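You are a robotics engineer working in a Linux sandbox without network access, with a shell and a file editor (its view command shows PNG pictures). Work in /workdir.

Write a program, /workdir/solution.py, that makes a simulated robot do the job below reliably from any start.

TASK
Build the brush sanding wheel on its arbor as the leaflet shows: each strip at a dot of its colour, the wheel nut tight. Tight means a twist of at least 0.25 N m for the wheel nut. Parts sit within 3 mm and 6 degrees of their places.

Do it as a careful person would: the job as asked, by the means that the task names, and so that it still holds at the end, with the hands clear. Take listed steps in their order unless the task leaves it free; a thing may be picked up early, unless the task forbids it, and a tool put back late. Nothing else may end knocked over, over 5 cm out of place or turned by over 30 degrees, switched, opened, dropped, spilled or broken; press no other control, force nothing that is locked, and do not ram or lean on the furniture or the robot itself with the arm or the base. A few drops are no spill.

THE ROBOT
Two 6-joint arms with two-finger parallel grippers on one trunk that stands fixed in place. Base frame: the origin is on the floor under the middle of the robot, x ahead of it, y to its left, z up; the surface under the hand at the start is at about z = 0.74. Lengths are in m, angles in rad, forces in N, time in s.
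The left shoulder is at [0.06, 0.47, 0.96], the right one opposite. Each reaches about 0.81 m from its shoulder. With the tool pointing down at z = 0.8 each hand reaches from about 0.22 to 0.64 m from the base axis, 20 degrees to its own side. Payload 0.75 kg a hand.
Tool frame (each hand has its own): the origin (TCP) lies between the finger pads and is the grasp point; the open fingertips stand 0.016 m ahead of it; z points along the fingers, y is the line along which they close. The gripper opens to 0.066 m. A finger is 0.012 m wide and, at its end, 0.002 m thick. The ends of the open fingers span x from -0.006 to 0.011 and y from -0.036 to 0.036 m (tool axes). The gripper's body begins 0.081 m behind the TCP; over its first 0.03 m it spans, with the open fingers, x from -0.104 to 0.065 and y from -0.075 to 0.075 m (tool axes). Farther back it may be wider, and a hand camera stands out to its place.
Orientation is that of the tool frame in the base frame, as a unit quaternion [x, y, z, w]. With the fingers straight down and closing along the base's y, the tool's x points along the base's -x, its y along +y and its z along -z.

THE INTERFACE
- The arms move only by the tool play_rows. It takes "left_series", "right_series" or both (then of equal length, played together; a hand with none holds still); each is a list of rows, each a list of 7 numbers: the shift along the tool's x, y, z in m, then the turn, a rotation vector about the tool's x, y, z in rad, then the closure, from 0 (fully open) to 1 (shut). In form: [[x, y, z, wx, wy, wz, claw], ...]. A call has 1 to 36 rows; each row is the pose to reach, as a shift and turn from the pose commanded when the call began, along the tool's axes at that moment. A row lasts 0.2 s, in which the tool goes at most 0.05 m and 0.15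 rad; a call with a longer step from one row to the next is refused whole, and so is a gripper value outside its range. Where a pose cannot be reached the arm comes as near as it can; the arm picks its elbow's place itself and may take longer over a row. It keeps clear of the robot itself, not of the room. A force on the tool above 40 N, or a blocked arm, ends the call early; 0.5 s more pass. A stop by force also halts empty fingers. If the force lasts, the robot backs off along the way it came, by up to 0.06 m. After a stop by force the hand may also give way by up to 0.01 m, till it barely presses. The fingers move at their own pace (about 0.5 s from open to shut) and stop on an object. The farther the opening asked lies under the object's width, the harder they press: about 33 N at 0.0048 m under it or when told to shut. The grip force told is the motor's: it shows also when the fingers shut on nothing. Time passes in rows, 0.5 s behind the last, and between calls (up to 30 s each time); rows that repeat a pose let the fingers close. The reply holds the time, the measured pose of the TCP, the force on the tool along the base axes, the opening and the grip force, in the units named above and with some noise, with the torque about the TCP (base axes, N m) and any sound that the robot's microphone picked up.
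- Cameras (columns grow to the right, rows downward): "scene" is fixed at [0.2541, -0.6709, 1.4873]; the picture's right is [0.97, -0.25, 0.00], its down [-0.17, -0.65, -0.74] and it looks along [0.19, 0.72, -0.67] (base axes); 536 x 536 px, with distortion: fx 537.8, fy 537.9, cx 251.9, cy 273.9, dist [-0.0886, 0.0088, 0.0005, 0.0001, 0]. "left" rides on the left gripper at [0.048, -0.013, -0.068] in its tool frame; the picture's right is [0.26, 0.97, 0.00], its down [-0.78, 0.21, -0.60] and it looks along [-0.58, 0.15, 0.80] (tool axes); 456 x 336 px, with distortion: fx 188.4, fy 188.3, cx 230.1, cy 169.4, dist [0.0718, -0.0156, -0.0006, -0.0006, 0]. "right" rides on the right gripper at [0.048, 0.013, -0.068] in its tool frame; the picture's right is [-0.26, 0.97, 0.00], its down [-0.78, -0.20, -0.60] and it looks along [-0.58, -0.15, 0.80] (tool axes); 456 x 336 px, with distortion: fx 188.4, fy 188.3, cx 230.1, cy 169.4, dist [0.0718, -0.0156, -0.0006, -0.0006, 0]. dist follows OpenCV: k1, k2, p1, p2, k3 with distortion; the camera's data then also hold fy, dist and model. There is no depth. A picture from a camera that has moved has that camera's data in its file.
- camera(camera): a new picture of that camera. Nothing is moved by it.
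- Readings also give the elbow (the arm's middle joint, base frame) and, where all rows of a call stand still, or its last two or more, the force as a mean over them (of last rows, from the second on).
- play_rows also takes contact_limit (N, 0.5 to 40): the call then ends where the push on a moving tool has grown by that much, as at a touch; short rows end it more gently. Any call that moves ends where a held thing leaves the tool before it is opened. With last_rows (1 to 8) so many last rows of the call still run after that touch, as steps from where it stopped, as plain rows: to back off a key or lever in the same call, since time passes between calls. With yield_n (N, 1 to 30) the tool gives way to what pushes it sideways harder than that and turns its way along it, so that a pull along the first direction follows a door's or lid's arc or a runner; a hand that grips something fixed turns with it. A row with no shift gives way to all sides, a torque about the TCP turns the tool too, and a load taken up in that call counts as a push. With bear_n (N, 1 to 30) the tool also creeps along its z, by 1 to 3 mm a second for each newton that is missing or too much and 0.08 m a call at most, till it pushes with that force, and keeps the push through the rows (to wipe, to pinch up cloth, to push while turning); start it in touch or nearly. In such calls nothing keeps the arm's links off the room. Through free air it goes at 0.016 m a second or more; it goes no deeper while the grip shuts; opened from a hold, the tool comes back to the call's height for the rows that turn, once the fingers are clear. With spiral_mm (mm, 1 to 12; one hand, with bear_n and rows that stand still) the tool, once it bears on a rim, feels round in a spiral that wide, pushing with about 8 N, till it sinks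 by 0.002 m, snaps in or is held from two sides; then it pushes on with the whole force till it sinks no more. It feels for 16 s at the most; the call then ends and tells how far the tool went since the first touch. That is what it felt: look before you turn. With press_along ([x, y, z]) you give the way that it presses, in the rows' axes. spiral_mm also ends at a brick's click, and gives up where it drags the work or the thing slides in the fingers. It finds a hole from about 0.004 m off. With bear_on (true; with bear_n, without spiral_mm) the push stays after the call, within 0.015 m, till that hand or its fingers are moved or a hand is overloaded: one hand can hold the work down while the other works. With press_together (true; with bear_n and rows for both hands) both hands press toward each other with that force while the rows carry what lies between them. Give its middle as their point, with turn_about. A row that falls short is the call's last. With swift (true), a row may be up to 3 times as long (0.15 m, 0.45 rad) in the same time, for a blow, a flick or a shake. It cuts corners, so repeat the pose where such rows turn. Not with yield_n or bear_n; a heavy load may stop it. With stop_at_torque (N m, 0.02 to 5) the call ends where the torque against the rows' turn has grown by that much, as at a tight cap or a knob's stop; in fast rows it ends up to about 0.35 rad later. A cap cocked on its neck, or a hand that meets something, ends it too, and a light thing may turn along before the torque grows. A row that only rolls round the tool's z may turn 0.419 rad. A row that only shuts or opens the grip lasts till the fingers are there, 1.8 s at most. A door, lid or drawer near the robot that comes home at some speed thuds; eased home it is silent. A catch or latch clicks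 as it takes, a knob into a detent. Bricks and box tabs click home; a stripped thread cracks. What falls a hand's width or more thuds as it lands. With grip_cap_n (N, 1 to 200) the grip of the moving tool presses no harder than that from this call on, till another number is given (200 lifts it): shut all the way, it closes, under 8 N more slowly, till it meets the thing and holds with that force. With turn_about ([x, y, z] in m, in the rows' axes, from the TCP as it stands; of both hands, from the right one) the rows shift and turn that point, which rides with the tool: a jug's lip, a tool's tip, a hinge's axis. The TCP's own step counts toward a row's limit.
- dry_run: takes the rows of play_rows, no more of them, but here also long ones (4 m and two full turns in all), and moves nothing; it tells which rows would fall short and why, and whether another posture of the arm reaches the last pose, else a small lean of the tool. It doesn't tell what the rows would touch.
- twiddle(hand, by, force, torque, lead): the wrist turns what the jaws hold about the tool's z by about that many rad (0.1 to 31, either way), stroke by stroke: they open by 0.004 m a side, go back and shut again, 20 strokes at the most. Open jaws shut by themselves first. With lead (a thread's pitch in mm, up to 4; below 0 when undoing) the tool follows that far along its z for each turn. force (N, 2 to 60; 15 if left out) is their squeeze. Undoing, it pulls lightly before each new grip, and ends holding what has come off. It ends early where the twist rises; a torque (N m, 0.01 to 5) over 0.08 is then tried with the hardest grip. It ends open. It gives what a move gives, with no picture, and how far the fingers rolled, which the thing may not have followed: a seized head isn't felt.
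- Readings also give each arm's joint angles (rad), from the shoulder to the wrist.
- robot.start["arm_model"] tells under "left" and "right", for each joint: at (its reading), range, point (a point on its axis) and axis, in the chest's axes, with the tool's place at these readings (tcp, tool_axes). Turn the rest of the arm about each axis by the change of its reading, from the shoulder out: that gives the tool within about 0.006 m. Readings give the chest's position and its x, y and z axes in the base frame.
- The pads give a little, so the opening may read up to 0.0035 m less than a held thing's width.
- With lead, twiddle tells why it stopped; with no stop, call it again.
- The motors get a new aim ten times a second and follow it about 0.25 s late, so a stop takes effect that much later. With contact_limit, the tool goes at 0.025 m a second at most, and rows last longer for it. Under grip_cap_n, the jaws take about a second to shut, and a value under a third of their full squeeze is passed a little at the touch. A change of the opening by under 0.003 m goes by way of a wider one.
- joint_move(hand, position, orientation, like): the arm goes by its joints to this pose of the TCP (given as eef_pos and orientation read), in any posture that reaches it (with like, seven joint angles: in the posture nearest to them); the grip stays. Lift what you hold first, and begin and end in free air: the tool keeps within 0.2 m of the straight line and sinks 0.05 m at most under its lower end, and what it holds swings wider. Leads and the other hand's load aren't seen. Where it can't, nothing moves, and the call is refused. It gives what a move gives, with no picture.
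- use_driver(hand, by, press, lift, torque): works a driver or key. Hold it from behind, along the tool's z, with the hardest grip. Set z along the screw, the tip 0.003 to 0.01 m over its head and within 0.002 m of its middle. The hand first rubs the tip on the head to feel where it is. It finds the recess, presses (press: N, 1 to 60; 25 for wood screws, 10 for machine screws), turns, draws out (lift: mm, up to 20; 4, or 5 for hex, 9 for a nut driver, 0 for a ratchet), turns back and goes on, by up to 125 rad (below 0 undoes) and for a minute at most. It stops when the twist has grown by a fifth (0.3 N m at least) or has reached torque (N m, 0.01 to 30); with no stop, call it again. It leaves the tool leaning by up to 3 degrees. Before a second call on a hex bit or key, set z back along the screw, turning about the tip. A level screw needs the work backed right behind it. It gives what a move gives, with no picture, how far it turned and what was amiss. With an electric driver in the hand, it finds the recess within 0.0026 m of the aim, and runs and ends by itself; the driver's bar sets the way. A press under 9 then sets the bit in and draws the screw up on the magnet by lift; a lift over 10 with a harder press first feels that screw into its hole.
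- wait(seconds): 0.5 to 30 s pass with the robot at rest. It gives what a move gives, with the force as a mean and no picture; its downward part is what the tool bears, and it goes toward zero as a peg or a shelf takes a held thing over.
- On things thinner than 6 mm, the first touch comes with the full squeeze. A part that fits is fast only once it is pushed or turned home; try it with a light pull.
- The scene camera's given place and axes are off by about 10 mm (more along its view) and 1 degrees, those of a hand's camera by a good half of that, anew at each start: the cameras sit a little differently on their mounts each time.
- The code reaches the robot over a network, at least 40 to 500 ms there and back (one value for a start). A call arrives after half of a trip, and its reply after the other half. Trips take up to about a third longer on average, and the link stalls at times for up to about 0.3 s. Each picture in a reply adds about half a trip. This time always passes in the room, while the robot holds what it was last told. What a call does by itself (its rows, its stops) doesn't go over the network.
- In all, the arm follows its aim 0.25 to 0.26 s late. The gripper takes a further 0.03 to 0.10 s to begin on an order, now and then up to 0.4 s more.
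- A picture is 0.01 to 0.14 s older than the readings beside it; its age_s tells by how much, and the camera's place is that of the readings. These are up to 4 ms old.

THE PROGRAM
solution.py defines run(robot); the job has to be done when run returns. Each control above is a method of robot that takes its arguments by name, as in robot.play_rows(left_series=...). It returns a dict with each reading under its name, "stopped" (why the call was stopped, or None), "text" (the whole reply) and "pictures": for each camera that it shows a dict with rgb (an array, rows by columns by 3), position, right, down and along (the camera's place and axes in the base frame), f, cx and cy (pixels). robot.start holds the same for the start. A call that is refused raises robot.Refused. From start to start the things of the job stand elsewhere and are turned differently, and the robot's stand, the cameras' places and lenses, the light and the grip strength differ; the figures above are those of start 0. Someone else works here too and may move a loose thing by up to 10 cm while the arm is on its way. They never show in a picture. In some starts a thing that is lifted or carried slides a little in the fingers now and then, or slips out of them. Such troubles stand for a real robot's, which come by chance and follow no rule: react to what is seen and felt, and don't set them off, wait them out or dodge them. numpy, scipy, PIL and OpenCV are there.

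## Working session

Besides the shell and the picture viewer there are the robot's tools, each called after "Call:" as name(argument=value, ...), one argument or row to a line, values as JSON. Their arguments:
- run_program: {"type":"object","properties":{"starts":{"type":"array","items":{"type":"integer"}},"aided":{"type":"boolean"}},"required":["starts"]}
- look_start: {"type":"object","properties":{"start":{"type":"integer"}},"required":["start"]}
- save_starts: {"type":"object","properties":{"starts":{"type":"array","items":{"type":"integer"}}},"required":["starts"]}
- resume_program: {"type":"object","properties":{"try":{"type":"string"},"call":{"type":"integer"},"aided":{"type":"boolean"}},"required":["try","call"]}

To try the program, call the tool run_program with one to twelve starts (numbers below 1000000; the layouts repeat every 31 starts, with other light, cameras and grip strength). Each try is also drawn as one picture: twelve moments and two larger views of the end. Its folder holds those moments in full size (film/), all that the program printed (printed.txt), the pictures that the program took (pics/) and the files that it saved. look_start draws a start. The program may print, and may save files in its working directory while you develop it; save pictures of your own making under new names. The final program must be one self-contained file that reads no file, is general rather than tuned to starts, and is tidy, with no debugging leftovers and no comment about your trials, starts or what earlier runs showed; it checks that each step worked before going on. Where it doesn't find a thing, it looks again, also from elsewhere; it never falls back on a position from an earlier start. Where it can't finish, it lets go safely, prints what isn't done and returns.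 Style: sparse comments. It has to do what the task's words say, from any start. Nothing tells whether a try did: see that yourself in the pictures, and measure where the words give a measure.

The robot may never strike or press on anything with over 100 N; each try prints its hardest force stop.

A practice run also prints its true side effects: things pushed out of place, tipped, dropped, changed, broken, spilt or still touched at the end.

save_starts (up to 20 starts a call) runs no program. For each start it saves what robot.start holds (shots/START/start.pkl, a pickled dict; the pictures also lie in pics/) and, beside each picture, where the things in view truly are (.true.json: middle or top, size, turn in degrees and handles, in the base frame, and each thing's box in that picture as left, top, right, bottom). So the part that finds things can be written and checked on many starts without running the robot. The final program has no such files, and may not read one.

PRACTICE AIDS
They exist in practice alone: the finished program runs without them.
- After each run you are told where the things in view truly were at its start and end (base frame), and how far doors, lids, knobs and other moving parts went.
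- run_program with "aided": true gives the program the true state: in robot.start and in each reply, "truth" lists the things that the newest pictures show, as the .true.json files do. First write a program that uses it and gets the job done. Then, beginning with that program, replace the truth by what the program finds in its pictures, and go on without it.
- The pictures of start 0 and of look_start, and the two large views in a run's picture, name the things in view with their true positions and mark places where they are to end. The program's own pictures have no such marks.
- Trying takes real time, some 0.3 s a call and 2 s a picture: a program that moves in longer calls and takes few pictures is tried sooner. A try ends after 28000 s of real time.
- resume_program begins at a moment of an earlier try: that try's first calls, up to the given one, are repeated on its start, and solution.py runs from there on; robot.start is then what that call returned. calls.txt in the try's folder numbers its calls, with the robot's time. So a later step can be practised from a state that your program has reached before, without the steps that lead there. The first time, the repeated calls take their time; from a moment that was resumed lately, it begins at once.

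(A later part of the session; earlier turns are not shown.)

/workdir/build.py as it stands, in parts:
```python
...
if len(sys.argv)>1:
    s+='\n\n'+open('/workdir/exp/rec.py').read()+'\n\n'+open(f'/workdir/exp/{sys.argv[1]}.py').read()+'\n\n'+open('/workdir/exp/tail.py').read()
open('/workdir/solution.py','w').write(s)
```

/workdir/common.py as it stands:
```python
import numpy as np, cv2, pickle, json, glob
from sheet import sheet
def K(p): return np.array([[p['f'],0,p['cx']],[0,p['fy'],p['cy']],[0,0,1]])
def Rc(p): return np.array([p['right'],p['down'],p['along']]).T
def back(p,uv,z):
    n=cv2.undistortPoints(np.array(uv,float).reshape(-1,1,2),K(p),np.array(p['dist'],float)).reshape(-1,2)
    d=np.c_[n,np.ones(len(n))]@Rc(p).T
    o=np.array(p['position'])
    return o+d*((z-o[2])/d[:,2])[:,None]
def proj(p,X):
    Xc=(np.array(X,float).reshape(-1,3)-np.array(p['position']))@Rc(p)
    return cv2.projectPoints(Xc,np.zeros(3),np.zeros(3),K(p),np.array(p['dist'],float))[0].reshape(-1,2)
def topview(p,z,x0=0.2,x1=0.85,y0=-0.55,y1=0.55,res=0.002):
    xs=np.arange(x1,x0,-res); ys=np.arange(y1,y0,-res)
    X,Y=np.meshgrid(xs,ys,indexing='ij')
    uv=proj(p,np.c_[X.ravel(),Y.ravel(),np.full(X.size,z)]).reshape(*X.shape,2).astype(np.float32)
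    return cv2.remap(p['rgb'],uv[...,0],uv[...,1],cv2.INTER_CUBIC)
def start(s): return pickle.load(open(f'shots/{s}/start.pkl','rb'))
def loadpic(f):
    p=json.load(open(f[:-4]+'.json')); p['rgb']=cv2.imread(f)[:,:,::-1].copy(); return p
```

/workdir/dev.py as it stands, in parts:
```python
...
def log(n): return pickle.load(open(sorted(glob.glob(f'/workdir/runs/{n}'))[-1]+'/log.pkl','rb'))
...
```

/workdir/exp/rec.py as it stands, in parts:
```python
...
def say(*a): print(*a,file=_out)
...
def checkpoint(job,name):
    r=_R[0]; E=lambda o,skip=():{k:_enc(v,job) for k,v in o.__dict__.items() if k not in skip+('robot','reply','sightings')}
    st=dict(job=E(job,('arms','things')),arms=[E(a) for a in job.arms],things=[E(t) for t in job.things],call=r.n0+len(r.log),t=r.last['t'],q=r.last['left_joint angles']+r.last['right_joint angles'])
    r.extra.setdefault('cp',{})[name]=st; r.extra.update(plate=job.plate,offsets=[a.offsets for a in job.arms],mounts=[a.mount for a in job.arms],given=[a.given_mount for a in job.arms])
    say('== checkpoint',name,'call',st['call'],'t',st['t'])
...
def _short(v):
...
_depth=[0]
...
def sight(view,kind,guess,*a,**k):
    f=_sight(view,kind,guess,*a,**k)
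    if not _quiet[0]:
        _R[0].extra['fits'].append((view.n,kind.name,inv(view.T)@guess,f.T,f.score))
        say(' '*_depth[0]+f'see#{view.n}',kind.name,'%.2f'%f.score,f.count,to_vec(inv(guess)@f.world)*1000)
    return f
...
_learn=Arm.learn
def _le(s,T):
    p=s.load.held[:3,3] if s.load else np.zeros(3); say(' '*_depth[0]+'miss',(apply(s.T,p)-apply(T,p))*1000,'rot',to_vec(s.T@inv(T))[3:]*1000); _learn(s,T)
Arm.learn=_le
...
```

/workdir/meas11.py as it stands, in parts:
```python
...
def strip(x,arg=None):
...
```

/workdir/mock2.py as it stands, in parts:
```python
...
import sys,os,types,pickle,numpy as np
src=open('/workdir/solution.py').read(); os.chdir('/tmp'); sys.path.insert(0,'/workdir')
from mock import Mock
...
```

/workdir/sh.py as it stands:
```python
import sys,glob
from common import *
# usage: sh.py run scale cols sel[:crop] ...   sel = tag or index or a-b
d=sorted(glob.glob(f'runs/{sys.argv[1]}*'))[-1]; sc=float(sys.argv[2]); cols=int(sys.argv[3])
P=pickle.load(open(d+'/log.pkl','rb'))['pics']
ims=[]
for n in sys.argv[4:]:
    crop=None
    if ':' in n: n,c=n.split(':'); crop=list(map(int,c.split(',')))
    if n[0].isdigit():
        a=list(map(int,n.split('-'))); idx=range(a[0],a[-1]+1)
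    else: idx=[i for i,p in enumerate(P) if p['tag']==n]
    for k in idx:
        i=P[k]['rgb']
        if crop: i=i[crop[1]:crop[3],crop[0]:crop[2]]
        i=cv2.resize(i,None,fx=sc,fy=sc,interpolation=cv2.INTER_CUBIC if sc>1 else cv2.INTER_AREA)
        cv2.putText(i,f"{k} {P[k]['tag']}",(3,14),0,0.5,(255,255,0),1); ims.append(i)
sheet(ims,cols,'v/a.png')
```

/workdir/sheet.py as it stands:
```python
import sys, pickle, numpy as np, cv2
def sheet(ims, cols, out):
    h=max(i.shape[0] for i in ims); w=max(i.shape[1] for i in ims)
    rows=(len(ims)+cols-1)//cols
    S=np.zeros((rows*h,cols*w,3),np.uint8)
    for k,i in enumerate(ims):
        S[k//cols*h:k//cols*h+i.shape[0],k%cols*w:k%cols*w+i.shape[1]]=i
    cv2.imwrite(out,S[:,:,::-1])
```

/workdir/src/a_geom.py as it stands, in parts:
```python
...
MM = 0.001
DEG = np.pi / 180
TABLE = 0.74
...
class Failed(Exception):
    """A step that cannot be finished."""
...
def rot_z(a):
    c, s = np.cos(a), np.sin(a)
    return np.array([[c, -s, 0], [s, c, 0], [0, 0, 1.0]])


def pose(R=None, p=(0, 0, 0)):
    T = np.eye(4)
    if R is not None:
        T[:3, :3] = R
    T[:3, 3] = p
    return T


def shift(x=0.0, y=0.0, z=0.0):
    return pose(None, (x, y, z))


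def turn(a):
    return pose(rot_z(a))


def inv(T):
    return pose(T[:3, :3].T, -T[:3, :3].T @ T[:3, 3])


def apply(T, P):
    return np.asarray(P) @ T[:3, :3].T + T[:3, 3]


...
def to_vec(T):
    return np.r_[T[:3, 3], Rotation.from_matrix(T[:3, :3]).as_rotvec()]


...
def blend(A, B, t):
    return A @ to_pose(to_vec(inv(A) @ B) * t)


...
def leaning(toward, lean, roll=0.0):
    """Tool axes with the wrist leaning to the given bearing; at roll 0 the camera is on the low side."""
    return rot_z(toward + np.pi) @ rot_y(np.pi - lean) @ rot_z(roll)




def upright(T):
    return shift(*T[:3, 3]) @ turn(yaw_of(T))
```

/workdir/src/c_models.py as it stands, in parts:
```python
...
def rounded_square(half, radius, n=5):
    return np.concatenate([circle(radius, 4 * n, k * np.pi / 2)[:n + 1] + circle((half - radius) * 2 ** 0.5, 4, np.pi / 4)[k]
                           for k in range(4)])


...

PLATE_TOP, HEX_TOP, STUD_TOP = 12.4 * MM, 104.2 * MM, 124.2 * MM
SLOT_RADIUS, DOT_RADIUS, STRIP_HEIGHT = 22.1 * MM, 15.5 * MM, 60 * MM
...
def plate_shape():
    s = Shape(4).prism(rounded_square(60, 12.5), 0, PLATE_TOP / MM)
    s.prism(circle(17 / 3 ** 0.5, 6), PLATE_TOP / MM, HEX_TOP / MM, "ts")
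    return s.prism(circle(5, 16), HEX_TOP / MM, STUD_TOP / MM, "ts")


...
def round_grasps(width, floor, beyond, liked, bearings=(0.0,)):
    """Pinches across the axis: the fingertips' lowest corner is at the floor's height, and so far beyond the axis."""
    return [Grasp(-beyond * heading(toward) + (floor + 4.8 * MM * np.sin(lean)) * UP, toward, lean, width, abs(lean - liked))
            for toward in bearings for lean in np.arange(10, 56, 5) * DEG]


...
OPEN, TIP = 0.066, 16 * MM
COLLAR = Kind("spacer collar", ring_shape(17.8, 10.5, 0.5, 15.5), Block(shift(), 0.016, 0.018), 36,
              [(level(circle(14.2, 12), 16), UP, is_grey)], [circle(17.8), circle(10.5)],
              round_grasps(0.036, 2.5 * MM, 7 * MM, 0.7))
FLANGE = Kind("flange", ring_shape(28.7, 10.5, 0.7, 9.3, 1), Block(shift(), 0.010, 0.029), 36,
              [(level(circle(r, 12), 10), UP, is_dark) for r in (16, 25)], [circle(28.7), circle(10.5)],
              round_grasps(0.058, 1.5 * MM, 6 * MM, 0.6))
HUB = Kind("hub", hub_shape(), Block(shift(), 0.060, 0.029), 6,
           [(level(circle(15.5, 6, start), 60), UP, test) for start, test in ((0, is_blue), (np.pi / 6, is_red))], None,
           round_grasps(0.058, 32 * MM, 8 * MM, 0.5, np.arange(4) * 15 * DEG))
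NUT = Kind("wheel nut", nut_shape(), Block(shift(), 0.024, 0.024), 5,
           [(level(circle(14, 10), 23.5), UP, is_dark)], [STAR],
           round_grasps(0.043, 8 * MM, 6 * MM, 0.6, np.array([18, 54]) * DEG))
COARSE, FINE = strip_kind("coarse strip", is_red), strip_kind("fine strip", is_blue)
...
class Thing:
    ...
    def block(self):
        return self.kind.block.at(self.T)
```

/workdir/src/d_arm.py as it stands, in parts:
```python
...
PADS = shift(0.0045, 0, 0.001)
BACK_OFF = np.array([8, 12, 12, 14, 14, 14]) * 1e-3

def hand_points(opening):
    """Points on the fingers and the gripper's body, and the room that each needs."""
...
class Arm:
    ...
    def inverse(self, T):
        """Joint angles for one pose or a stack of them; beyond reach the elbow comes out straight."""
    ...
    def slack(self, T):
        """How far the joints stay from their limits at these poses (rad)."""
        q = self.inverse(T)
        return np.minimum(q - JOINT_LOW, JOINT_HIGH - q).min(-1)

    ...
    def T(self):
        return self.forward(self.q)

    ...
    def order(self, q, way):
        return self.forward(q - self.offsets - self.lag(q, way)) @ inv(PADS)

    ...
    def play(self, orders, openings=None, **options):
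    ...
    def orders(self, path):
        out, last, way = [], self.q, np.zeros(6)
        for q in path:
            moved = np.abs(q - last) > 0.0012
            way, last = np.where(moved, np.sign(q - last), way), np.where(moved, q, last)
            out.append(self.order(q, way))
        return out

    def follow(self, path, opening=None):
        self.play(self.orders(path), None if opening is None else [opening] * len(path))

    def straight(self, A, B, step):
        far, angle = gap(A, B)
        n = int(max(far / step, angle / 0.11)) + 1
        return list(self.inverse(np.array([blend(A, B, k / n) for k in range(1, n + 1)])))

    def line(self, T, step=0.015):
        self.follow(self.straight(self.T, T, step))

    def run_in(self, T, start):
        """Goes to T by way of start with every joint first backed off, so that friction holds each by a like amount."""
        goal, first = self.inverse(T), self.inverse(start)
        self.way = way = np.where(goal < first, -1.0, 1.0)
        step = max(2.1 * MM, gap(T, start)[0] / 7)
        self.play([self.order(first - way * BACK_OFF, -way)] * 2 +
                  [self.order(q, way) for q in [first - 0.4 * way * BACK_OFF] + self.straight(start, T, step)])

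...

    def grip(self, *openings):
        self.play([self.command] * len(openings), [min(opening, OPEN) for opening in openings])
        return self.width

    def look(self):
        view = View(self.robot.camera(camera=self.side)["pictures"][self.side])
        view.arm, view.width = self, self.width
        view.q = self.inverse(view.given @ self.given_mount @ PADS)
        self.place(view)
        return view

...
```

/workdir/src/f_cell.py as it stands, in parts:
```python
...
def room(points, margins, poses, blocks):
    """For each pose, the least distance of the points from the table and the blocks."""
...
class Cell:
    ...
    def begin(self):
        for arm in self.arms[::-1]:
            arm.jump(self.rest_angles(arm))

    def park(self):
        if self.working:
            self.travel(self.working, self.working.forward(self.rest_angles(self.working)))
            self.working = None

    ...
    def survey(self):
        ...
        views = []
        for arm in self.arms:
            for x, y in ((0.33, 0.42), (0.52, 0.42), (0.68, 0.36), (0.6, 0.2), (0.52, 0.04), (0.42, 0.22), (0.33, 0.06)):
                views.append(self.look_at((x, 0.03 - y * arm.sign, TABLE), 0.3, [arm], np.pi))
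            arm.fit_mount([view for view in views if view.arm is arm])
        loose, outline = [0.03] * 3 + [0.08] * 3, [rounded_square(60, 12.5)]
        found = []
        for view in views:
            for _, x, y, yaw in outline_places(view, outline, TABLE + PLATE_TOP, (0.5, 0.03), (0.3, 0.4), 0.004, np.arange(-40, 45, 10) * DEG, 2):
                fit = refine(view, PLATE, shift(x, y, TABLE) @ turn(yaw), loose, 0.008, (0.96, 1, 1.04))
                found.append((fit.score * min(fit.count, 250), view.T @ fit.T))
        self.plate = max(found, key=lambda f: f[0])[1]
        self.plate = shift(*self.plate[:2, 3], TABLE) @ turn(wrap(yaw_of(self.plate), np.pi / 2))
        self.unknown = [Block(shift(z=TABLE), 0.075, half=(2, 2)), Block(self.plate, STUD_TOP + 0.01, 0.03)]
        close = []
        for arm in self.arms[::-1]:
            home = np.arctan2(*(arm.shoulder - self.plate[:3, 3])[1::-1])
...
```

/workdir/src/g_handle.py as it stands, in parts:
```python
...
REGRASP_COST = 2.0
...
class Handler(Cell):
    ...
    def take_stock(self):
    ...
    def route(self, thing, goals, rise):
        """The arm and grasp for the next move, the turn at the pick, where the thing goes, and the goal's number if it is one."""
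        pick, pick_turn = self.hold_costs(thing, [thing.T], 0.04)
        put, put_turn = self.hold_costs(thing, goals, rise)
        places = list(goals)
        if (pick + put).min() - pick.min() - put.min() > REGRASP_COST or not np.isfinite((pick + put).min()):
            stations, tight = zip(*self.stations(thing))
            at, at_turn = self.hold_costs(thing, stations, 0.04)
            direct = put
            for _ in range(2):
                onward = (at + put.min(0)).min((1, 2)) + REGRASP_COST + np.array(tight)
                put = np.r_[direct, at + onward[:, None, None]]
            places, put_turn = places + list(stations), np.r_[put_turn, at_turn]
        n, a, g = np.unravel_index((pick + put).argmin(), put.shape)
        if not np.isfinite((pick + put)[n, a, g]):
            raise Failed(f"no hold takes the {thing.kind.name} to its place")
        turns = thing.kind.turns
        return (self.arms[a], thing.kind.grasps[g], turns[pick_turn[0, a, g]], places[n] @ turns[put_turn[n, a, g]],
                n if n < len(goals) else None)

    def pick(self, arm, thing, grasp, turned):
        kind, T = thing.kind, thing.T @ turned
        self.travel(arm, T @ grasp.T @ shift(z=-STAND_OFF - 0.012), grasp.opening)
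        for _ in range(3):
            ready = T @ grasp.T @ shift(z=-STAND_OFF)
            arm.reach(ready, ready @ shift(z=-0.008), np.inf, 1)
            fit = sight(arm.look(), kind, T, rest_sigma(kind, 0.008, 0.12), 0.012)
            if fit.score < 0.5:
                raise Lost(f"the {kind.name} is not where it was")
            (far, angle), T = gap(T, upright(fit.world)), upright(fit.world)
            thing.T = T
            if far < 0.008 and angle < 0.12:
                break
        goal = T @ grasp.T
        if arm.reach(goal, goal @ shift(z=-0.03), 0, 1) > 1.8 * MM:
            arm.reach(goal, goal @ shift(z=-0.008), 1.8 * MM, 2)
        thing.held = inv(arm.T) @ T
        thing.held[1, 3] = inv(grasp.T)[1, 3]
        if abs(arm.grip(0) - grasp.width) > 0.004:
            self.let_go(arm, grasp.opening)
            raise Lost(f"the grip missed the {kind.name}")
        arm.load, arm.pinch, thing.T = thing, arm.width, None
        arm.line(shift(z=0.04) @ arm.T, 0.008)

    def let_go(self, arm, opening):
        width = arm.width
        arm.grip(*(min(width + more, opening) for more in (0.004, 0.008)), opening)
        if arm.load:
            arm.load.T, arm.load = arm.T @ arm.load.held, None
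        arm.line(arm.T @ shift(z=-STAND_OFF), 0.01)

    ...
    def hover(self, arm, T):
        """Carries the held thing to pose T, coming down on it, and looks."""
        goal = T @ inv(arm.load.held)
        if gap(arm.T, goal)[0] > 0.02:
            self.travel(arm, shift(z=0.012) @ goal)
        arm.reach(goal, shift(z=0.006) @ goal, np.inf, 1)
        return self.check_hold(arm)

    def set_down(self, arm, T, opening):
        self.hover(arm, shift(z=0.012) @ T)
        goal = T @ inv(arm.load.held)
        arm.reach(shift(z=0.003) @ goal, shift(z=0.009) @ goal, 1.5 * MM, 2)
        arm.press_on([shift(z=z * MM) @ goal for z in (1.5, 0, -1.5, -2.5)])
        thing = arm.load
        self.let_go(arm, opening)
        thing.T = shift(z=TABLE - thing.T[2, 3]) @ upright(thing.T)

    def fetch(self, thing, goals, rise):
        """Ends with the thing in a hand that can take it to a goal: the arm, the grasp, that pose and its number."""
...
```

```bash
cd /workdir && python3 - <<'E'
import re
def sub(f,a,b):
    s=open(f).read(); assert a in s,(f,a); open(f,'w').write(s.replace(a,b))
sub('src/a_geom.py','''@ rot_z(roll)




def upright''','''@ rot_z(roll)


def upright''')
sub('src/c_models.py','PLATE_TOP, HEX_TOP, STUD_TOP = 12.4 * MM, 104.2 * MM, 124.2 * MM','PLATE_RIM, PLATE_TOP, HEX_TOP, STUD_TOP = 12.4 * MM, 14 * MM, 104.2 * MM, 124.2 * MM')
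sub('src/c_models.py','rounded_square(60, 12.5), 0, PLATE_TOP / MM)','rounded_square(60, 12.5), 0, PLATE_RIM / MM)')
sub('src/f_cell.py','outline, TABLE + PLATE_TOP,','outline, TABLE + PLATE_RIM,')
sub('src/c_models.py','round_grasps(0.043, 8 * MM, 6 * MM, 0.6,','round_grasps(0.043, 8 * MM, 6 * MM, 0.7,')
s=open('src/d_arm.py').read()
a=s.index('    def run_in('); b=s.index('    def grip(')
s=s[:a]+'''    def run_in(self, T, start, rows):
        """Eases into T from start with every joint first backed off, so that friction holds each by a like amount."""
        path = self.inverse(np.array([blend(start, T, 1 - (1 - k / rows) ** 1.4) for k in range(rows + 1)]))
        self.way = way = np.where(path[-1] < path[0], -1.0, 1.0)
        self.play([self.order(path[0] - way * BACK_OFF, -way)] * 2 + [self.order(q, way) for q in path])

    def learn(self, T, gain):
        """Takes the miss of a run into T as a correction for the next runs."""
        where = self.way.astype(int), np.arange(6)
        self.trim[where] = np.clip(self.trim[where] + gain * np.clip(self.q - self.inverse(T), -0.012, 0.012), -0.025, 0.025)

    def near(self, T, start, rows=5):
        self.run_in(T, start, rows)
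        self.learn(T, 0.2)

    def reach(self, T, start, tolerance, tries, point=(0, 0, 0)):
        """Runs in till the point (tool frame) is where it lies at pose T, in height less exactly; returns the miss."""
        for _ in range(tries):
            self.run_in(T, start, 16)
            miss = np.linalg.norm((apply(self.T, point) - apply(T, point)) * [1, 1, 0.25])
            self.learn(T, 0.45)
            if miss < tolerance:
                break
        return miss

    def press_on(self, A, B, step=0.6 * MM):
        """Carries the last run on from pose A to pose B."""
        self.play([self.order(q, self.way) for q in self.straight(A, B, step)])

'''+s[b:]
s=s.replace('BACK_OFF = np.array([8, 12, 12, 14, 14, 14]) * 1e-3','BACK_OFF = np.array([5, 9, 10, 12, 12, 12]) * 1e-3')
s=s.replace('''    def follow(self, path, opening=None):
        self.play(self.orders(path), None if opening is None else [opening] * len(path))''','''    def follow(self, path, opening=None, **options):
        self.play(self.orders(path), None if opening is None else [opening] * len(path), **options)''')
open('src/d_arm.py','w').write(s)
sub('src/g_handle.py','arm.reach(ready, ready @ shift(z=-0.008), np.inf, 1)','arm.near(ready, ready @ shift(z=-0.008))')
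sub('src/g_handle.py','''        if arm.reach(goal, goal @ shift(z=-0.03), 0, 1) > 1.8 * MM:
            arm.reach(goal, goal @ shift(z=-0.008), 1.8 * MM, 2)
''','''        if arm.reach(goal, goal @ shift(z=-0.03), 0, 1) > 1.6 * MM:
            arm.reach(goal, goal @ shift(z=-0.008), 1.6 * MM, 2)
''')
sub('src/g_handle.py','arm.reach(goal, shift(z=0.006) @ goal, np.inf, 1)','arm.near(goal, shift(z=0.006) @ goal)')
sub('src/g_handle.py','''        arm.reach(shift(z=0.003) @ goal, shift(z=0.009) @ goal, 1.5 * MM, 2)
        arm.press_on([shift(z=z * MM) @ goal for z in (1.5, 0, -1.5, -2.5)])
''','''        arm.reach(shift(z=0.003) @ goal, shift(z=0.009) @ goal, 2 * MM, 2)
        arm.press_on(shift(z=0.003) @ goal, shift(z=-0.003) @ goal)
''')
sub('src/g_handle.py','''        if (pick + put).min() - pick.min() - put.min() > REGRASP_COST or not np.isfinite((pick + put).min()):''','''        if not (pick + put).min() < pick.min() + put.min() + REGRASP_COST:''')
sub('exp/rec.py','''def _le(s,T):
    p=s.load.held[:3,3] if s.load else np.zeros(3); say(' '*_depth[0]+'miss',(apply(s.T,p)-apply(T,p))*1000,'rot',to_vec(s.T@inv(T))[3:]*1000); _learn(s,T)''','''def _le(s,T,g):
    p=s.load.held[:3,3] if s.load else np.zeros(3)
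    if g>0.3: say(' '*_depth[0]+'miss',(apply(s.T,p)-apply(T,p))*1000)
    _learn(s,T,g)''')
E
cat > src/h_job.py <<'E'
# ---------------------------------------------------------------- the job

STRIP_DEPTH = 0.025
PITCH, TIGHT = 1.5 * MM, 0.55
PECKS = np.array([(0, 0), (0, 0), (0, 1), (0, -1), (1, 0), (-1, 0), (0, 0), (1, 1), (-1, -1), (1, -1), (-1, 1)])


class Job(Handler):
    """The steps of the leaflet."""

    def sunk(self, arm, mouth):
        return mouth[2, 3] - (arm.T @ arm.load.held)[2, 3]

    def enter(self, arm, mouth, tolerance):
        """Lowers the held thing's foot into a close fit; tells whether it went in."""
        held = arm.load.held
        goal = mouth @ inv(held)
        arm.reach(shift(z=0.003) @ goal, shift(z=0.009) @ goal, tolerance, 4, held[:3, 3])
        arm.press_on(shift(z=0.003) @ goal, shift(z=-0.008) @ goal)
        if self.sunk(arm, mouth) < 0.0045:
            arm.press_on(shift(z=-0.008) @ goal, shift(z=-0.014) @ goal)
        return self.sunk(arm, mouth) >= 0.0045

    def slide_on(self, thing, height):
        """Puts a ring or the hub on the arbor, down to this height."""
        seat = self.plate @ shift(z=height)
        arm, grasp, seat, _ = self.fetch(thing, [seat], STUD_TOP - height + 0.025)
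        mouth = shift(z=HEX_TOP - height) @ seat
        self.hover(arm, shift(z=STUD_TOP - HEX_TOP + 0.008) @ mouth)
        for peck in PECKS:
            arm.line(shift(z=0.012) @ mouth @ inv(thing.held), 0.004)
            if self.enter(arm, mouth @ shift(*peck * 1.2 * MM), 0.9 * MM):
                break
            self.hover(arm, shift(z=0.008) @ mouth)
        else:
            raise Failed(f"the {thing.kind.name} does not go onto the arbor")
        arm.line(shift(z=-0.003) @ seat @ inv(thing.held), 0.004)
        self.let_go(arm, grasp.opening)
        thing.T, thing.fitted = seat, True
        return sight(arm.look(), thing.kind, seat, [0.003] * 3 + [0.02] * 3, 0.004)

    def fit_strip(self, strip, hub, slots):
        """Slides the strip into one of these slots; returns which."""
        places = [turn(slot * np.pi / 6) @ shift(SLOT_RADIUS, 0, STRIP_HEIGHT) for slot in slots]
        arm, grasp, _, n = self.fetch(strip, [hub.T @ place @ shift(z=-STRIP_DEPTH) for place in places], STRIP_DEPTH + 0.025)
        mouth = hub.T @ places[n]
        for peck in PECKS:
            view = self.hover(arm, shift(z=0.007) @ mouth)
            view.blockers.append((arm.mount @ strip.held, strip.kind.shape.solids))
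            fit = sight(view, HUB, hub.T, [0.003] * 3 + [0.015, 0.015, 0.04], 0.003)
            mouth = fit.world @ places[n]
            if self.enter(arm, mouth @ shift(*peck * 0.8 * MM), 0.6 * MM):
                break
        else:
            raise Failed(f"the {strip.kind.name} does not go into its slot")
        arm.line(shift(z=-STRIP_DEPTH) @ mouth @ inv(strip.held), 0.003)
        self.sunk(arm, mouth)
        self.let_go(arm, grasp.opening)
        strip.T, strip.fitted = hub.T @ places[n] @ shift(z=-STRIP_HEIGHT), True
        sight(arm.look(), strip.kind, fit.world @ places[n] @ shift(z=-STRIP_HEIGHT), [0.002, 0.002, 0.005, 0.03, 0.03, 0.06], 0.003)
        return slots[n]

    def sweep(self, arm, hold):
        """The widest span of turns about the arbor, from first to last clockwise, that the hand can make at this pose."""
        axis = shift(*self.plate[:3, 3])
        home = np.arctan2(*(arm.shoulder - axis[:3, 3])[1::-1]) - np.arctan2(-hold[1, 2], -hold[0, 2])
        turns = home + np.arange(-72, 73, 2) * DEG
        poses = np.array([axis @ turn(a) @ hold for a in turns])
        ok = (arm.slack(poses) > 0.06) & (arm.slack(shift(z=0.02) @ poses) > 0.04)
        ok &= room(*hand_points(OPEN), poses, [self.leaflet]) > 0.01
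        spans = [list(group) for good, group in itertools.groupby(range(len(turns)), ok.__getitem__) if good]
        span = max(spans, key=len, default=[len(turns) // 2])
        return turns[span[-1]], turns[span[0]]

    def stroke(self, arm, hold, first, last, step, push):
        """Turns the held nut clockwise; tells whether the twist stopped it."""
        axis, turns = shift(*self.plate[:3, 3]), np.linspace(first, last, int((first - last) / step) + 2)[1:]
        path = arm.inverse(np.array([axis @ shift(z=(a - first) / (2 * np.pi) * PITCH - push) @ turn(a) @ hold for a in turns]))
        try:
            arm.follow(list(path), stop_at_torque=TIGHT)
        except Stopped:
            return True
        return False

    def start_nut(self, nut):
        top = self.plate @ shift(z=STUD_TOP)
        arm, grasp, _, _ = self.fetch(nut, [top @ turn(a * DEG) for a in (0, 18)], 0.025)
        axis = shift(*self.plate[:3, 3])
        first, last = self.sweep(arm, shift(z=STUD_TOP) @ inv(nut.held))
        mouth = axis @ shift(z=STUD_TOP) @ turn(first)
        self.hover(arm, shift(z=0.008) @ mouth)
        goal = mouth @ inv(nut.held)
        arm.reach(shift(z=0.003) @ goal, shift(z=0.009) @ goal, 0.6 * MM, 4, nut.held[:3, 3])
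        arm.press_on(shift(z=0.003) @ goal, shift(z=-0.007) @ goal)
        self.sunk(arm, mouth)
        self.stroke(arm, shift(z=STUD_TOP) @ inv(nut.held), first, last, 0.06, 0.007)
        self.sunk(arm, mouth)
        return arm, grasp
E
cat > exp/e6.py <<'E'
import os
N=int(os.getcwd().split('start')[-1])
def stock(r):
    job=Job(r); job.begin(); job.take_stock(); checkpoint(job,'stock')
    for t in job.things:
        if t.rack is None: say(t.kind.name,_short(t.T))
    say('plate',_short(job.plate),[a.offsets*1000 for a in job.arms]); return job
def free(job,kind): return [t for t in job.things if t.kind is kind and not t.fitted]
def experiment(r):
    job=stock(r); h=PLATE_TOP
    for kind in (COLLAR,FLANGE,HUB):
        job.slide_on(free(job,kind)[0],h); h+=kind.block.top; checkpoint(job,kind.name)
    hub=next(t for t in job.things if t.kind is HUB); hub.T=job.plate@shift(z=h-0.06)
    for kind,slots in ((COARSE,[1,3,5,7,9,11]),(FINE,[0,2,4,6,8,10])):
        while slots and N!=0:
            s=min(free(job,kind),key=lambda t:t.T[0,3])
            slots.remove(job.fit_strip(s,hub,slots)); checkpoint(job,kind.name[0]+str(len(slots)))
    f=free(job,FLANGE)[0]; seat=job.plate@shift(z=h)
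    arm,grasp,seat,_=job.fetch(f,[seat],0.05); job.hover(arm,shift(z=0.032)@seat); arm.line(shift(z=0.014)@seat@inv(f.held),0.004)
    goal=seat@inv(f.held); arm.reach(shift(z=0.007)@goal,shift(z=0.013)@goal,0.9*MM,3,f.held[:3,3]); arm.press_on(shift(z=0.007)@goal,shift(z=-0.006)@goal); job.sunk(arm,seat)
    job.let_go(arm,OPEN); f.T,f.fitted=seat,True; sight(arm.look(),FLANGE,seat,[0.003]*3+[0.02]*3,0.004); checkpoint(job,'flange2')
    nut=free(job,NUT)[0]; arm,grasp=job.start_nut(nut); checkpoint(job,'nut'); arm.look()
    job.let_go(arm,OPEN); sight(arm.look(),NUT,nut.T,[0.003]*3+[0.05,0.05,0.1],0.004)
    job.park()
E
python3 build.py e6 && mkdir -p /tmp/x_start14 && sed -i "s#os.chdir('/tmp')#os.chdir('/tmp/x_start14')#" mock2.py && time python3 mock2.py 14 && grep -E 'route|= \(|checkpoint|rror|!' /tmp/x_start14/out.txt | grep -v '>route' | cut -c1-150 | tail -50
```

```text
== checkpoint stock call 52 t 78.2
  = (left g(0,40) [0.0 0.0 0.0 160] [532.8 32.9 754.4 160] 0)
== checkpoint spacer collar call 68 t 113.9
  = (right g(0,40) [0.0 0.0 0.0 170] [532.8 32.9 770.4 -130] 0)
== checkpoint flange call 85 t 160.30000000000004
  = (left g(15,30) [0.0 0.0 0.0 60] [532.8 32.9 780.4 120] 0)
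== checkpoint hub call 102 t 204.10000000000008
  = (left g(89,30) [0.0 0.0 0.0 0] [532.8 55.0 815.4 90] 1)
== checkpoint c5 call 117 t 242.30000000000013
  = (left g(-90,25) [0.0 0.0 0.0 0] [513.7 21.8 815.4 -150] 2)
== checkpoint c4 call 132 t 276.10000000000014
  = (left g(-90,40) [0.0 0.0 0.0 0] [513.7 43.9 815.4 150] 1)
== checkpoint c3 call 148 t 316.00000000000006
  = (left g(-90,20) [0.0 0.0 0.0 0] [376.5 55.7 740.0 105] None)
  = (left g(89,35) [0.0 0.0 0.0 0] [551.9 44.0 815.4 30] 0)
== checkpoint c2 call 176 t 388.49999999999994
  = (left g(180,40) [0.0 0.0 0.0 0] [552.0 21.9 815.4 -30] 1)
== checkpoint c1 call 191 t 423.2999999999999
  = (left g(-90,30) [0.0 0.0 0.0 0] [370.0 25.2 740.0 -90] None)
  = (right g(-90,40) [0.0 0.0 0.0 0] [532.9 10.8 815.4 -90] 0)
== checkpoint c0 call 220 t 494.49999999999983
  = (right g(-90,40) [0.0 0.0 0.0 0] [543.9 13.8 815.4 -60] 5)
== checkpoint f5 call 235 t 531.8999999999997
  = (right g(-90,10) [0.0 0.0 0.0 0] [344.8 0.0 740.0 0] None)
  = (left g(89,30) [0.0 0.0 0.0 0] [543.8 52.1 815.4 60] 1)
== checkpoint f4 call 264 t 601.4999999999994
  = (right g(-90,15) [0.0 0.0 0.0 0] [370.0 25.2 740.0 -90] None)
  = (left g(-90,30) [0.0 0.0 0.0 0] [510.7 32.9 815.4 -180] 2)
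== checkpoint f3 call 294 t 680.199999999999
  = (right g(-90,15) [0.0 0.0 0.0 0] [370.0 25.2 740.0 -90] None)
  = (left g(-90,30) [0.0 0.0 0.0 0] [521.8 13.8 815.4 -120] 2)
== checkpoint f2 call 324 t 756.2999999999987
  = (right g(-90,20) [0.0 0.0 0.0 0] [344.8 0.0 740.0 0] None)
  = (left g(89,35) [0.0 0.0 0.0 0] [521.7 52.0 815.4 120] 1)
== checkpoint f1 call 354 t 833.1999999999985
  = (right g(-90,20) [0.0 0.0 0.0 0] [344.8 0.0 740.0 0] None)
  = (left g(180,40) [0.0 0.0 0.0 0] [554.9 33.0 815.4 0] 0)
== checkpoint f0 call 384 t 910.0999999999982
 = (left g(0,35) [0.0 0.0 0.0 110] [532.8 32.9 840.4 130] 0)
== checkpoint flange2 call 399 t 945.0999999999982
  = (right g(17,40) [0.0 0.0 0.0 -144] [532.8 32.9 864.6 -144] 0)
 = (right g(17,40))
== checkpoint nut call 412 t 984.9999999999982
real	1m7.164s
user	1m6.444s
sys	0m0.463s
```

Call:
run_program(
  starts=[0,14,12],
  aided=true,
)

```text
start 0: the program ran to its end; ended at 120 s after 61 calls; force stops 0; side effects: none; picture: runs/015_start0/film.png
truly, at the start (base frame, m): spacer collar middle [0.414, 0.178, 0.748], turned -41.0 degrees; flange middle [0.382, 0.094, 0.745], turned -7.0 degrees; flange middle [0.523, -0.059, 0.745], turned 138.0 degrees; slotted hub middle [0.527, 0.124, 0.77], turned -1.0 degrees; coarse brush strip middle [0.439, 0.338, 0.778], turned -80.0 degrees; coarse brush strip middle [0.478, 0.345, 0.778], turned -80.0 degrees; coarse brush strip middle [0.517, 0.352, 0.778], turned -80.0 degrees; coarse brush strip middle [0.557, 0.359, 0.778], turned -80.0 degrees; coarse brush strip middle [0.596, 0.366, 0.778], turned -80.0 degrees; coarse brush strip middle [0.636, 0.373, 0.778], turned -80.0 degrees; fine brush strip middle [0.313, -0.314, 0.778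], turned -71.0 degrees; fine brush strip middle [0.35, -0.3, 0.778], turned -71.0 degrees; fine brush strip middle [0.388, -0.287, 0.778], turned -71.0 degrees; fine brush strip middle [0.426, -0.274, 0.778], turned -71.0 degrees; fine brush strip middle [0.463, -0.26, 0.778], turned -71.0 degrees; fine brush strip middle [0.501, -0.247, 0.778], turned -71.0 degrees
truly, at the end (base frame, m): spacer collar middle [0.415, 0.179, 0.748], turned -41.0 degrees; flange middle [0.382, 0.094, 0.745], turned -7.0 degrees; flange middle [0.523, -0.059, 0.745], turned 138.0 degrees; slotted hub middle [0.527, 0.124, 0.77], turned -1.0 degrees; coarse brush strip middle [0.439, 0.338, 0.778], turned -80.0 degrees; coarse brush strip middle [0.517, 0.352, 0.778], turned -80.0 degrees; coarse brush strip middle [0.557, 0.359, 0.778], turned -80.0 degrees; coarse brush strip middle [0.596, 0.366, 0.778], turned -80.0 degrees; coarse brush strip middle [0.636, 0.373, 0.778], turned -80.0 degrees; fine brush strip middle [0.313, -0.314, 0.778], turned -71.0 degrees; fine brush strip middle [0.35, -0.3, 0.778], turned -71.0 degrees; fine brush strip middle [0.388, -0.287, 0.778], turned -71.0 degrees; fine brush strip middle [0.426, -0.274, 0.778], turned -71.0 degrees; fine brush strip middle [0.463, -0.26, 0.778], turned -71.0 degrees; fine brush strip middle [0.501, -0.247, 0.778], turned -71.0 degrees; wheel nut middle [0.249, -0.032, 0.752], turned -167.0 degrees
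one if opening is None else [opening] * len(path), **options)
    ~~~~~~~~~^^^^^^^^^^^^^^^^^^^^^^^^^^^^^^^^^^^^^^^^^^^^^^^^^^^^^^^^^^^^^^^^^^^^^^^^^^^^^^^^^^
  File "solution.py", line 662, in play
    raise Stopped(f"the {self.side} arm stopped: {why}")
<run_path>.Stopped: the left arm stopped: stopped in row 1 (left hand): the held thing left the tool; the commanded pose is now the measured one

start 14: the program ran to its end; ended at 1409 s after 464 calls; force stops 0; side effects: none; picture: runs/015_start14/film.png
truly, at the start (base frame, m): spacer collar middle [0.426, -0.017, 0.748], turned -178.0 degrees; flange middle [0.547, 0.143, 0.745], turned -2.0 degrees; flange middle [0.544, -0.169, 0.745], turned 51.0 degrees; slotted hub middle [0.428, 0.137, 0.77], turned 146.0 degrees; coarse brush strip middle [0.429, 0.312, 0.778], turned -79.0 degrees; coarse brush strip middle [0.469, 0.32, 0.778], turned -79.0 degrees; coarse brush strip middle [0.508, 0.327, 0.778], turned -79.0 degrees; coarse brush strip middle [0.547, 0.335, 0.778], turned -79.0 degrees; coarse brush strip middle [0.586, 0.343, 0.778], turned -79.0 degrees; coarse brush strip middle [0.625, 0.351, 0.778], turned -79.0 degrees; fine brush strip middle [0.345, -0.299, 0.778], turned -82.0 degrees; fine brush strip middle [0.384, -0.294, 0.778], turned -82.0 degrees; fine brush strip middle [0.424, -0.289, 0.778], turned -82.0 degrees; fine brush strip middle [0.463, -0.283, 0.778], turned -82.0 degrees; fine brush strip middle [0.503, -0.278, 0.778], turned -82.0 degrees; fine brush strip middle [0.543, -0.273, 0.778], turned -82.0 degrees
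truly, at the end (base frame, m): flange middle [0.525, 0.031, 0.845], turned 17.0 degrees; flange middle [0.525, 0.032, 0.775], turned 109.0 degrees; slotted hub middle [0.525, 0.032, 0.81], turned -151.0 degrees; coarse brush strip middle [0.526, 0.079, 0.81], turned 89.0 degrees; coarse brush strip middle [0.484, 0.009, 0.81], turned -151.0 degrees; coarse brush strip middle [0.566, 0.055, 0.81], turned 29.0 degrees; coarse brush strip middle [0.485, 0.056, 0.81], turned 149.0 degrees; coarse brush strip middle [0.565, 0.008, 0.81], turned -31.0 degrees; coarse brush strip middle [0.524, -0.015, 0.81], turned -91.0 degrees; fine brush strip middle [0.548, -0.009, 0.81], turned -61.0 degrees; fine brush strip middle [0.549, 0.072, 0.81], turned 59.0 degrees; fine brush strip middle [0.478, 0.032, 0.81], turned 179.0 degrees; fine brush strip middle [0.501, -0.009, 0.81], turned -121.0 degrees; fine brush strip middle [0.502, 0.073, 0.81], turned 120.0 degrees; fine brush strip middle [0.572, 0.031, 0.81], turned -1.0 degrees; wheel nut middle [0.526, 0.033, 0.872], turned 33.0 degrees

start 12: the program ran to its end; ended at 1359 s after 493 calls; force stops 0; side effects: none; picture: runs/015_start12/film.png
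truly, at the start (base frame, m): spacer collar middle [0.352, -0.061, 0.748], turned 75.0 degrees; flange middle [0.377, 0.025, 0.745], turned -63.0 degrees; flange middle [0.541, -0.076, 0.745], turned -6.0 degrees; slotted hub middle [0.502, 0.224, 0.77], turned 79.0 degrees; coarse brush strip middle [0.463, 0.337, 0.778], turned -94.0 degrees; coarse brush strip middle [0.502, 0.334, 0.778], turned -94.0 degrees; coarse brush strip middle [0.542, 0.331, 0.778], turned -94.0 degrees; coarse brush strip middle [0.582, 0.328, 0.778], turned -94.0 degrees; coarse brush strip middle [0.622, 0.325, 0.778], turned -94.0 degrees; coarse brush strip middle [0.662, 0.321, 0.778], turned -94.0 degrees; fine brush strip middle [0.521, -0.324, 0.778], turned -76.0 degrees; fine brush strip middle [0.56, -0.315, 0.778], turned -76.0 degrees; fine brush strip middle [0.599, -0.305, 0.778], turned -76.0 degrees; fine brush strip middle [0.638, -0.296, 0.778], turned -76.0 degrees; fine brush strip middle [0.676, -0.286, 0.778], turned -76.0 degrees; fine brush strip middle [0.715, -0.277, 0.778], turned -76.0 degrees
truly, at the end (base frame, m): flange middle [0.525, 0.032, 0.845], turned -65.0 degrees; slotted hub middle [0.525, 0.032, 0.81], turned 152.0 degrees; coarse brush strip middle [0.485, 0.007, 0.81], turned -149.0 degrees; coarse brush strip middle [0.522, 0.079, 0.81], turned 94.0 degrees; coarse brush strip middle [0.484, 0.054, 0.81], turned 152.0 degrees; coarse brush strip middle [0.565, 0.056, 0.81], turned 31.0 degrees; coarse brush strip middle [0.526, -0.015, 0.81], turned -88.0 degrees; coarse brush strip middle [0.566, 0.009, 0.81], turned -29.0 degrees; fine brush strip middle [0.547, 0.073, 0.81], turned 61.0 degrees; fine brush strip middle [0.549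, -0.008, 0.81], turned -59.0 degrees; fine brush strip middle [0.478, 0.031, 0.81], turned -179.0 degrees; fine brush strip middle [0.502, -0.009, 0.81], turned -119.0 degrees; fine brush strip middle [0.5, 0.072, 0.81], turned 121.0 degrees; fine brush strip middle [0.606, 0.114, 0.744], turned -145.0 degrees; wheel nut middle [0.524, 0.032, 0.872], turned 173.0 degrees; coarse strip rack middle [0.563, 0.33, 0.752], turned -94.0 degrees
```

```bash
cd /workdir && sed -n 20,40p runs/015_start0/out.txt | cut -c1-160; cat > summ.py <<'E'
import sys,re,glob
for d in sorted(glob.glob(f'/workdir/runs/{sys.argv[1]}*')):
    L=open(d+'/out.txt').read().split('\n'); print('##',d.split('/')[-1]); cur=[]
    for i,l in enumerate(L):
        s=l.strip()
        if s.startswith('>route') and i+1<len(L):
            m=re.match(r'= \((\w)\w+ (g\(.*?\)) \[.*?\] \[(.*?)\] (\w+)',L[i+1].strip())
            if m: cur.append(m[1]+m[2]+('>st' if m[4]=='None' else '>%s'%m[3].split()[-1]))
        if s.startswith('>enter'): cur.append('E')
        if s.startswith('>sunk'): cur.append('%.0f'%(1000*float(L[i+1].split()[-1])))
        if s.startswith('!'): cur.append(s[:70])
        if s.startswith('== checkpoint'):
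            last=L[i-1] if 'see#' in L[i-1] else L[i-2] if 'see#' in L[i-2] else ''
            m=re.search(r'see#(\d+) \D+ ([\d.]+) \d+ \[(.*)\]',last)
            print(s.split(' call')[0][14:],*cur,'| #%s %s dz%s'%(m[1],m[2],m[3].split()[2]) if m else ''); cur=[]
    print(*cur,L[-2])
E
python3 summ.py 015_start1
```

```text
>slide_on spacer collar 0.014 @52 t84
 >route spacer collar . 0.1352 @52 t84
  = (left g(0,40) [0.0 0.0 0.0 50] [525.9 30.7 754.4 160] 0)
 >pick left spacer collar g(0,40) [0.0 0.0 0.0 50] @52 t84
  see#24 spacer collar 0.69 86 [ 0.4 -1.4 -0.3  1.3  5.   0. ]
  miss [ 0.9  0.8 -0.7]
  >grip 0 @57 t115
   = 0.0352
 >regain @60 t119
 ! Stopped the left arm stopped: stopped in row 1 (left hand): the held thing left the tool; the commanded pose is now the measured one
Traceback (most recent call last):
  File "solution.py", line 1497, in run
    try: experiment(r)
         ~~~~~~~~~~^^^
  File "solution.py", line 1480, in experiment
    job.slide_on(free(job,kind)[0],h); h+=kind.block.top; checkpoint(job,kind.name)
    ~~~~~~~~~~~~^^^^^^^^^^^^^^^^^^^^^
  File "solution.py", line 1434, in g
    res=f(self,*a,**k)
  File "solution.py", line 1298, in slide_on
    self.hover(arm, shift(z=STUD_TOP - HEX_TOP + 0.008) @ mouth)
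## 015_start12
stock 
spacer collar lg(0,40)>110 E 8 8 | #26 0.56 dz-0.3
flange rg(0,40)>-130 E 7 7 | #29 0.72 dz-0.8
hub lg(15,30)>120 E 8 8 | #32 0.82 dz-0.7
c5 lg(-90,20)>-150 E 4 10 21 | #35 0.77 dz-1.
c4 lg(-90,15)>st lg(89,30)>90 E 9 9 26 | #40 0.63 dz-2.2
c3 lg(-90,30)>150 E 6 6 25 | #43 0.55 dz-0.2
c2 lg(-90,20)>st lg(89,30)>30 E 7 7 24 | #48 0.66 dz7.7
c1 lg(-90,25)>st rg(-90,40)>-90 E 7 7 24 | #53 0.65 dz0.1
c0 lg(-90,30)>st rg(-90,40)>-30 E 7 7 23 | #58 0.64 dz0.9
f5 rg(-90,15)>st lg(89,30)>60 E 7 7 24 | #63 0.37 dz6.8
f4 rg(-90,30)>-60 E 8 8 22 | #66 0.30 dz2.4
f3 rg(-90,25)>st lg(-90,30)>-180 E 8 8 24 | #71 0.36 dz-0.
f2 rg(-90,25)>st lg(-90,30)>-120 E 7 7 24 | #76 0.29 dz3.2
f1 rg(-90,30)>st lg(89,30)>120 E 6 6 22 | #81 0.35 dz-0.6
f0 rg(-90,35)>st lg(180,40)>0 E 3 4 E 6 6 16 | #87 0.05 dz2.1
flange2 lg(0,35)>170 -2 | #90 0.57 dz-0.9
nut rg(17,40)>-144 3 4 
real 1415 cpu 71 robot 1358.7
## 015_start14
stock 
spacer collar lg(0,40)>160 E 8 8 | #26 0.59 dz-0.3
flange rg(0,40)>-130 E 8 8 | #29 0.63 dz-0.9
hub lg(15,30)>120 E 5 5 | #32 0.79 dz-1.
c5 lg(89,30)>90 E 5 5 21 | #35 0.58 dz-1.4
c4 lg(-90,25)>-150 E 7 7 23 | #38 0.60 dz-0.2
c3 lg(89,30)>30 E 4 13 22 | #41 0.54 dz-1.1
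c2 lg(-90,35)>150 E 3 4 E 5 5 28 | #45 0.52 dz0.3
c1 lg(180,40)>-30 E 5 5 18 | #48 0.29 dz1.4
c0 lg(-90,45)>-90 E 6 6 24 | #51 0.59 dz1.4
f5 rg(-90,40)>-60 E 6 6 23 | #54 0.25 dz2.
f4 rg(-90,10)>st lg(89,30)>60 E 6 6 23 | #59 0.36 dz5.9
f3 rg(-90,15)>st lg(-90,30)>-180 E 2 10 20 | #64 0.35 dz-0.5
f2 rg(-90,15)>st lg(-90,30)>-120 E 6 6 22 | #69 0.31 dz3.6
f1 rg(-90,20)>st lg(89,35)>120 E 1 0 E 10 10 23 | #75 0.36 dz5.2
f0 rg(-90,20)>st lg(180,40)>0 E 7 7 21 | #80 0.43 dz-1.
flange2 lg(0,35)>130 1 | #83 0.54 dz-0.7
nut rg(17,40)>-144 -1 2 
real 1393 cpu 67 robot 1408.7
```

```bash
cd /workdir && python3 sh.py 015_start12 0.8 3 85-87 90 92 93 && grep -A34 'checkpoint f1' runs/015_start12/out.txt | tail -22 | cut -c1-130;  sed -n '/checkpoint f1/,/checkpoint f0/p' runs/015_start12/out.txt | tail -28 | cut -c1-130; python3 - <<'E'
from dev import *
L=log('015_start0')
for n,kw,rep,tag in L['log'][56:]: print(n,tag,rep['t'],rep['left_gripper_width'],rep['left_finger_force'],np.array(rep['left_eef_pos']),len(kw.get('left_series',[])),rep['stopped'],[k for k in rep if not k.startswith(('left','right','chest'))])
E
```

```text
  >let_go right 0.066 @425 t1155
   >grip 0.0576 0.0616 0.066 @425 t1155
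    = 0.0656
 >route fine strip . 0.05 @427 t1158
  = (left g(180,40) [0.0 0.0 0.0 0] [551.1 33.8 815.4 0] 0)
 >pick left fine strip g(180,40) [0.0 0.0 0.0 0] @427 t1158
  see#84 fine strip 0.82 241 [ 0.6  1.8  1.8  7.4 -4.2  2.2]
  miss [ 0.7  1.1 -0.8]
  >grip 0 @432 t1177
   = 0.0065
 >check_hold left @436 t1187
  see#85 fine strip 0.42 91 [-0.4 -0.3  0.3 10.6 -0.8 -3.9]
  see#85 fine strip 0.42 93 [ -3.2   0.4   0.3  27.1  39.  -25. ]
  see#85 fine strip 0.39 86 [  3.   -0.8   1.6  -8.7 -30.   10.7]
  see#85 fine strip 0.55 104 [ -7.3   1.2  -2.3  51.2  71.3 -42.9]
  see#85 fine strip 0.34 83 [  5.7  -1.4   3.4 -36.5 -43.1  26.7]
  see#85 fine strip 0.22 78 [ -0.2   0.   -0.4  11.    4.9 -24.1]
  see#85 fine strip 0.24 87 [ 1.2 -2.   2.8 -7.4 -9.9 66.1]
 see#85 hub 0.08 36 [-0.1  0.   0.1 -2.8 -0.1 24.7]
 >enter left [551.0 34.5 840.5 2] 0.0006 @437 t1187
  miss [-1.3 -1.1  0.9]
  miss [ 0.   1.1 -1.5]
  = False
 >check_hold left @443 t1210
  see#86 fine strip 0.54 102 [ -3.9  -0.8   4.4  14.1 -39.7 110.4]
  see#86 fine strip 0.61 120 [-8.5 -0.4  0.8 24.3 37.6 95.2]
  see#86 fine strip 0.45 102 [  1.2  -1.    1.1 -29.8  14.1  35.2]
  see#86 fine strip 0.58 118 [-11.9   0.3   3.9  42.1  84.   75.4]
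  see#86 fine strip 0.38 106 [  3.9  -1.8  -0.1 -43.8 -33.7  63.5]
  see#86 fine strip 0.49 105 [-4.5  1.5  1.1 41.7 -9.5 85.6]
  see#86 fine strip 0.30 96 [  3.2  -2.2   1.7 -34.   -0.1 106.7]
 see#86 hub 0.16 57 [ 0.1 -0.1 -0.5 -2.6  0.6 28.4]
 >enter left [551.2 34.5 839.9 2] 0.0006 @444 t1210
  miss [-4.1  5.2 -1.4]
  miss [-5.   6.3 -5.6]
  miss [-5.1  6.2 -6. ]
  miss [-7.3  6.8 -5.4]
  >sunk left [551.2 34.5 839.9 2] @449 t1233
   = 0.005697
  >sunk left [551.2 34.5 839.9 2] @449 t1233
   = 0.005697
  = True
 >sunk left [551.2 34.5 839.9 2] @450 t1235
  = 0.01633
 >let_go left 0.0283 @450 t1235
  >grip 0.0106 0.0146 0.0283 @450 t1235
   = 0.0281
 see#87 fine strip 0.05 180 [ -1.8   1.7   2.1  29.4   4.  -44.1]
 = 0
== checkpoint f0 call 453 t 1237.5
play_rows pick 115.0 0.058 0.1 [0.417 0.18  0.761] 19 None ['stopped', 'text', 't']
play_rows grip 116.1 0.0352 32.6 [0.417 0.179 0.76 ] 1 None ['stopped', 'text', 't']
play_rows pick 118.0 0.0 25.7 [0.417 0.18  0.797] 6 None ['stopped', 'text', 't']
play_rows slide_on 119.0 0.0 25.0 [0.418 0.179 0.801] 29 stopped in row 1 (left hand): the held thing left the tool; the commanded pose is now the measured one ['stopped', 'text', 't', 'stopped in row 1 (left hand)']
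joint_move regain 119.9 0.0 26.0 [0.418 0.18  0.8  ] 0 None ['stopped', 'text', 't']
```

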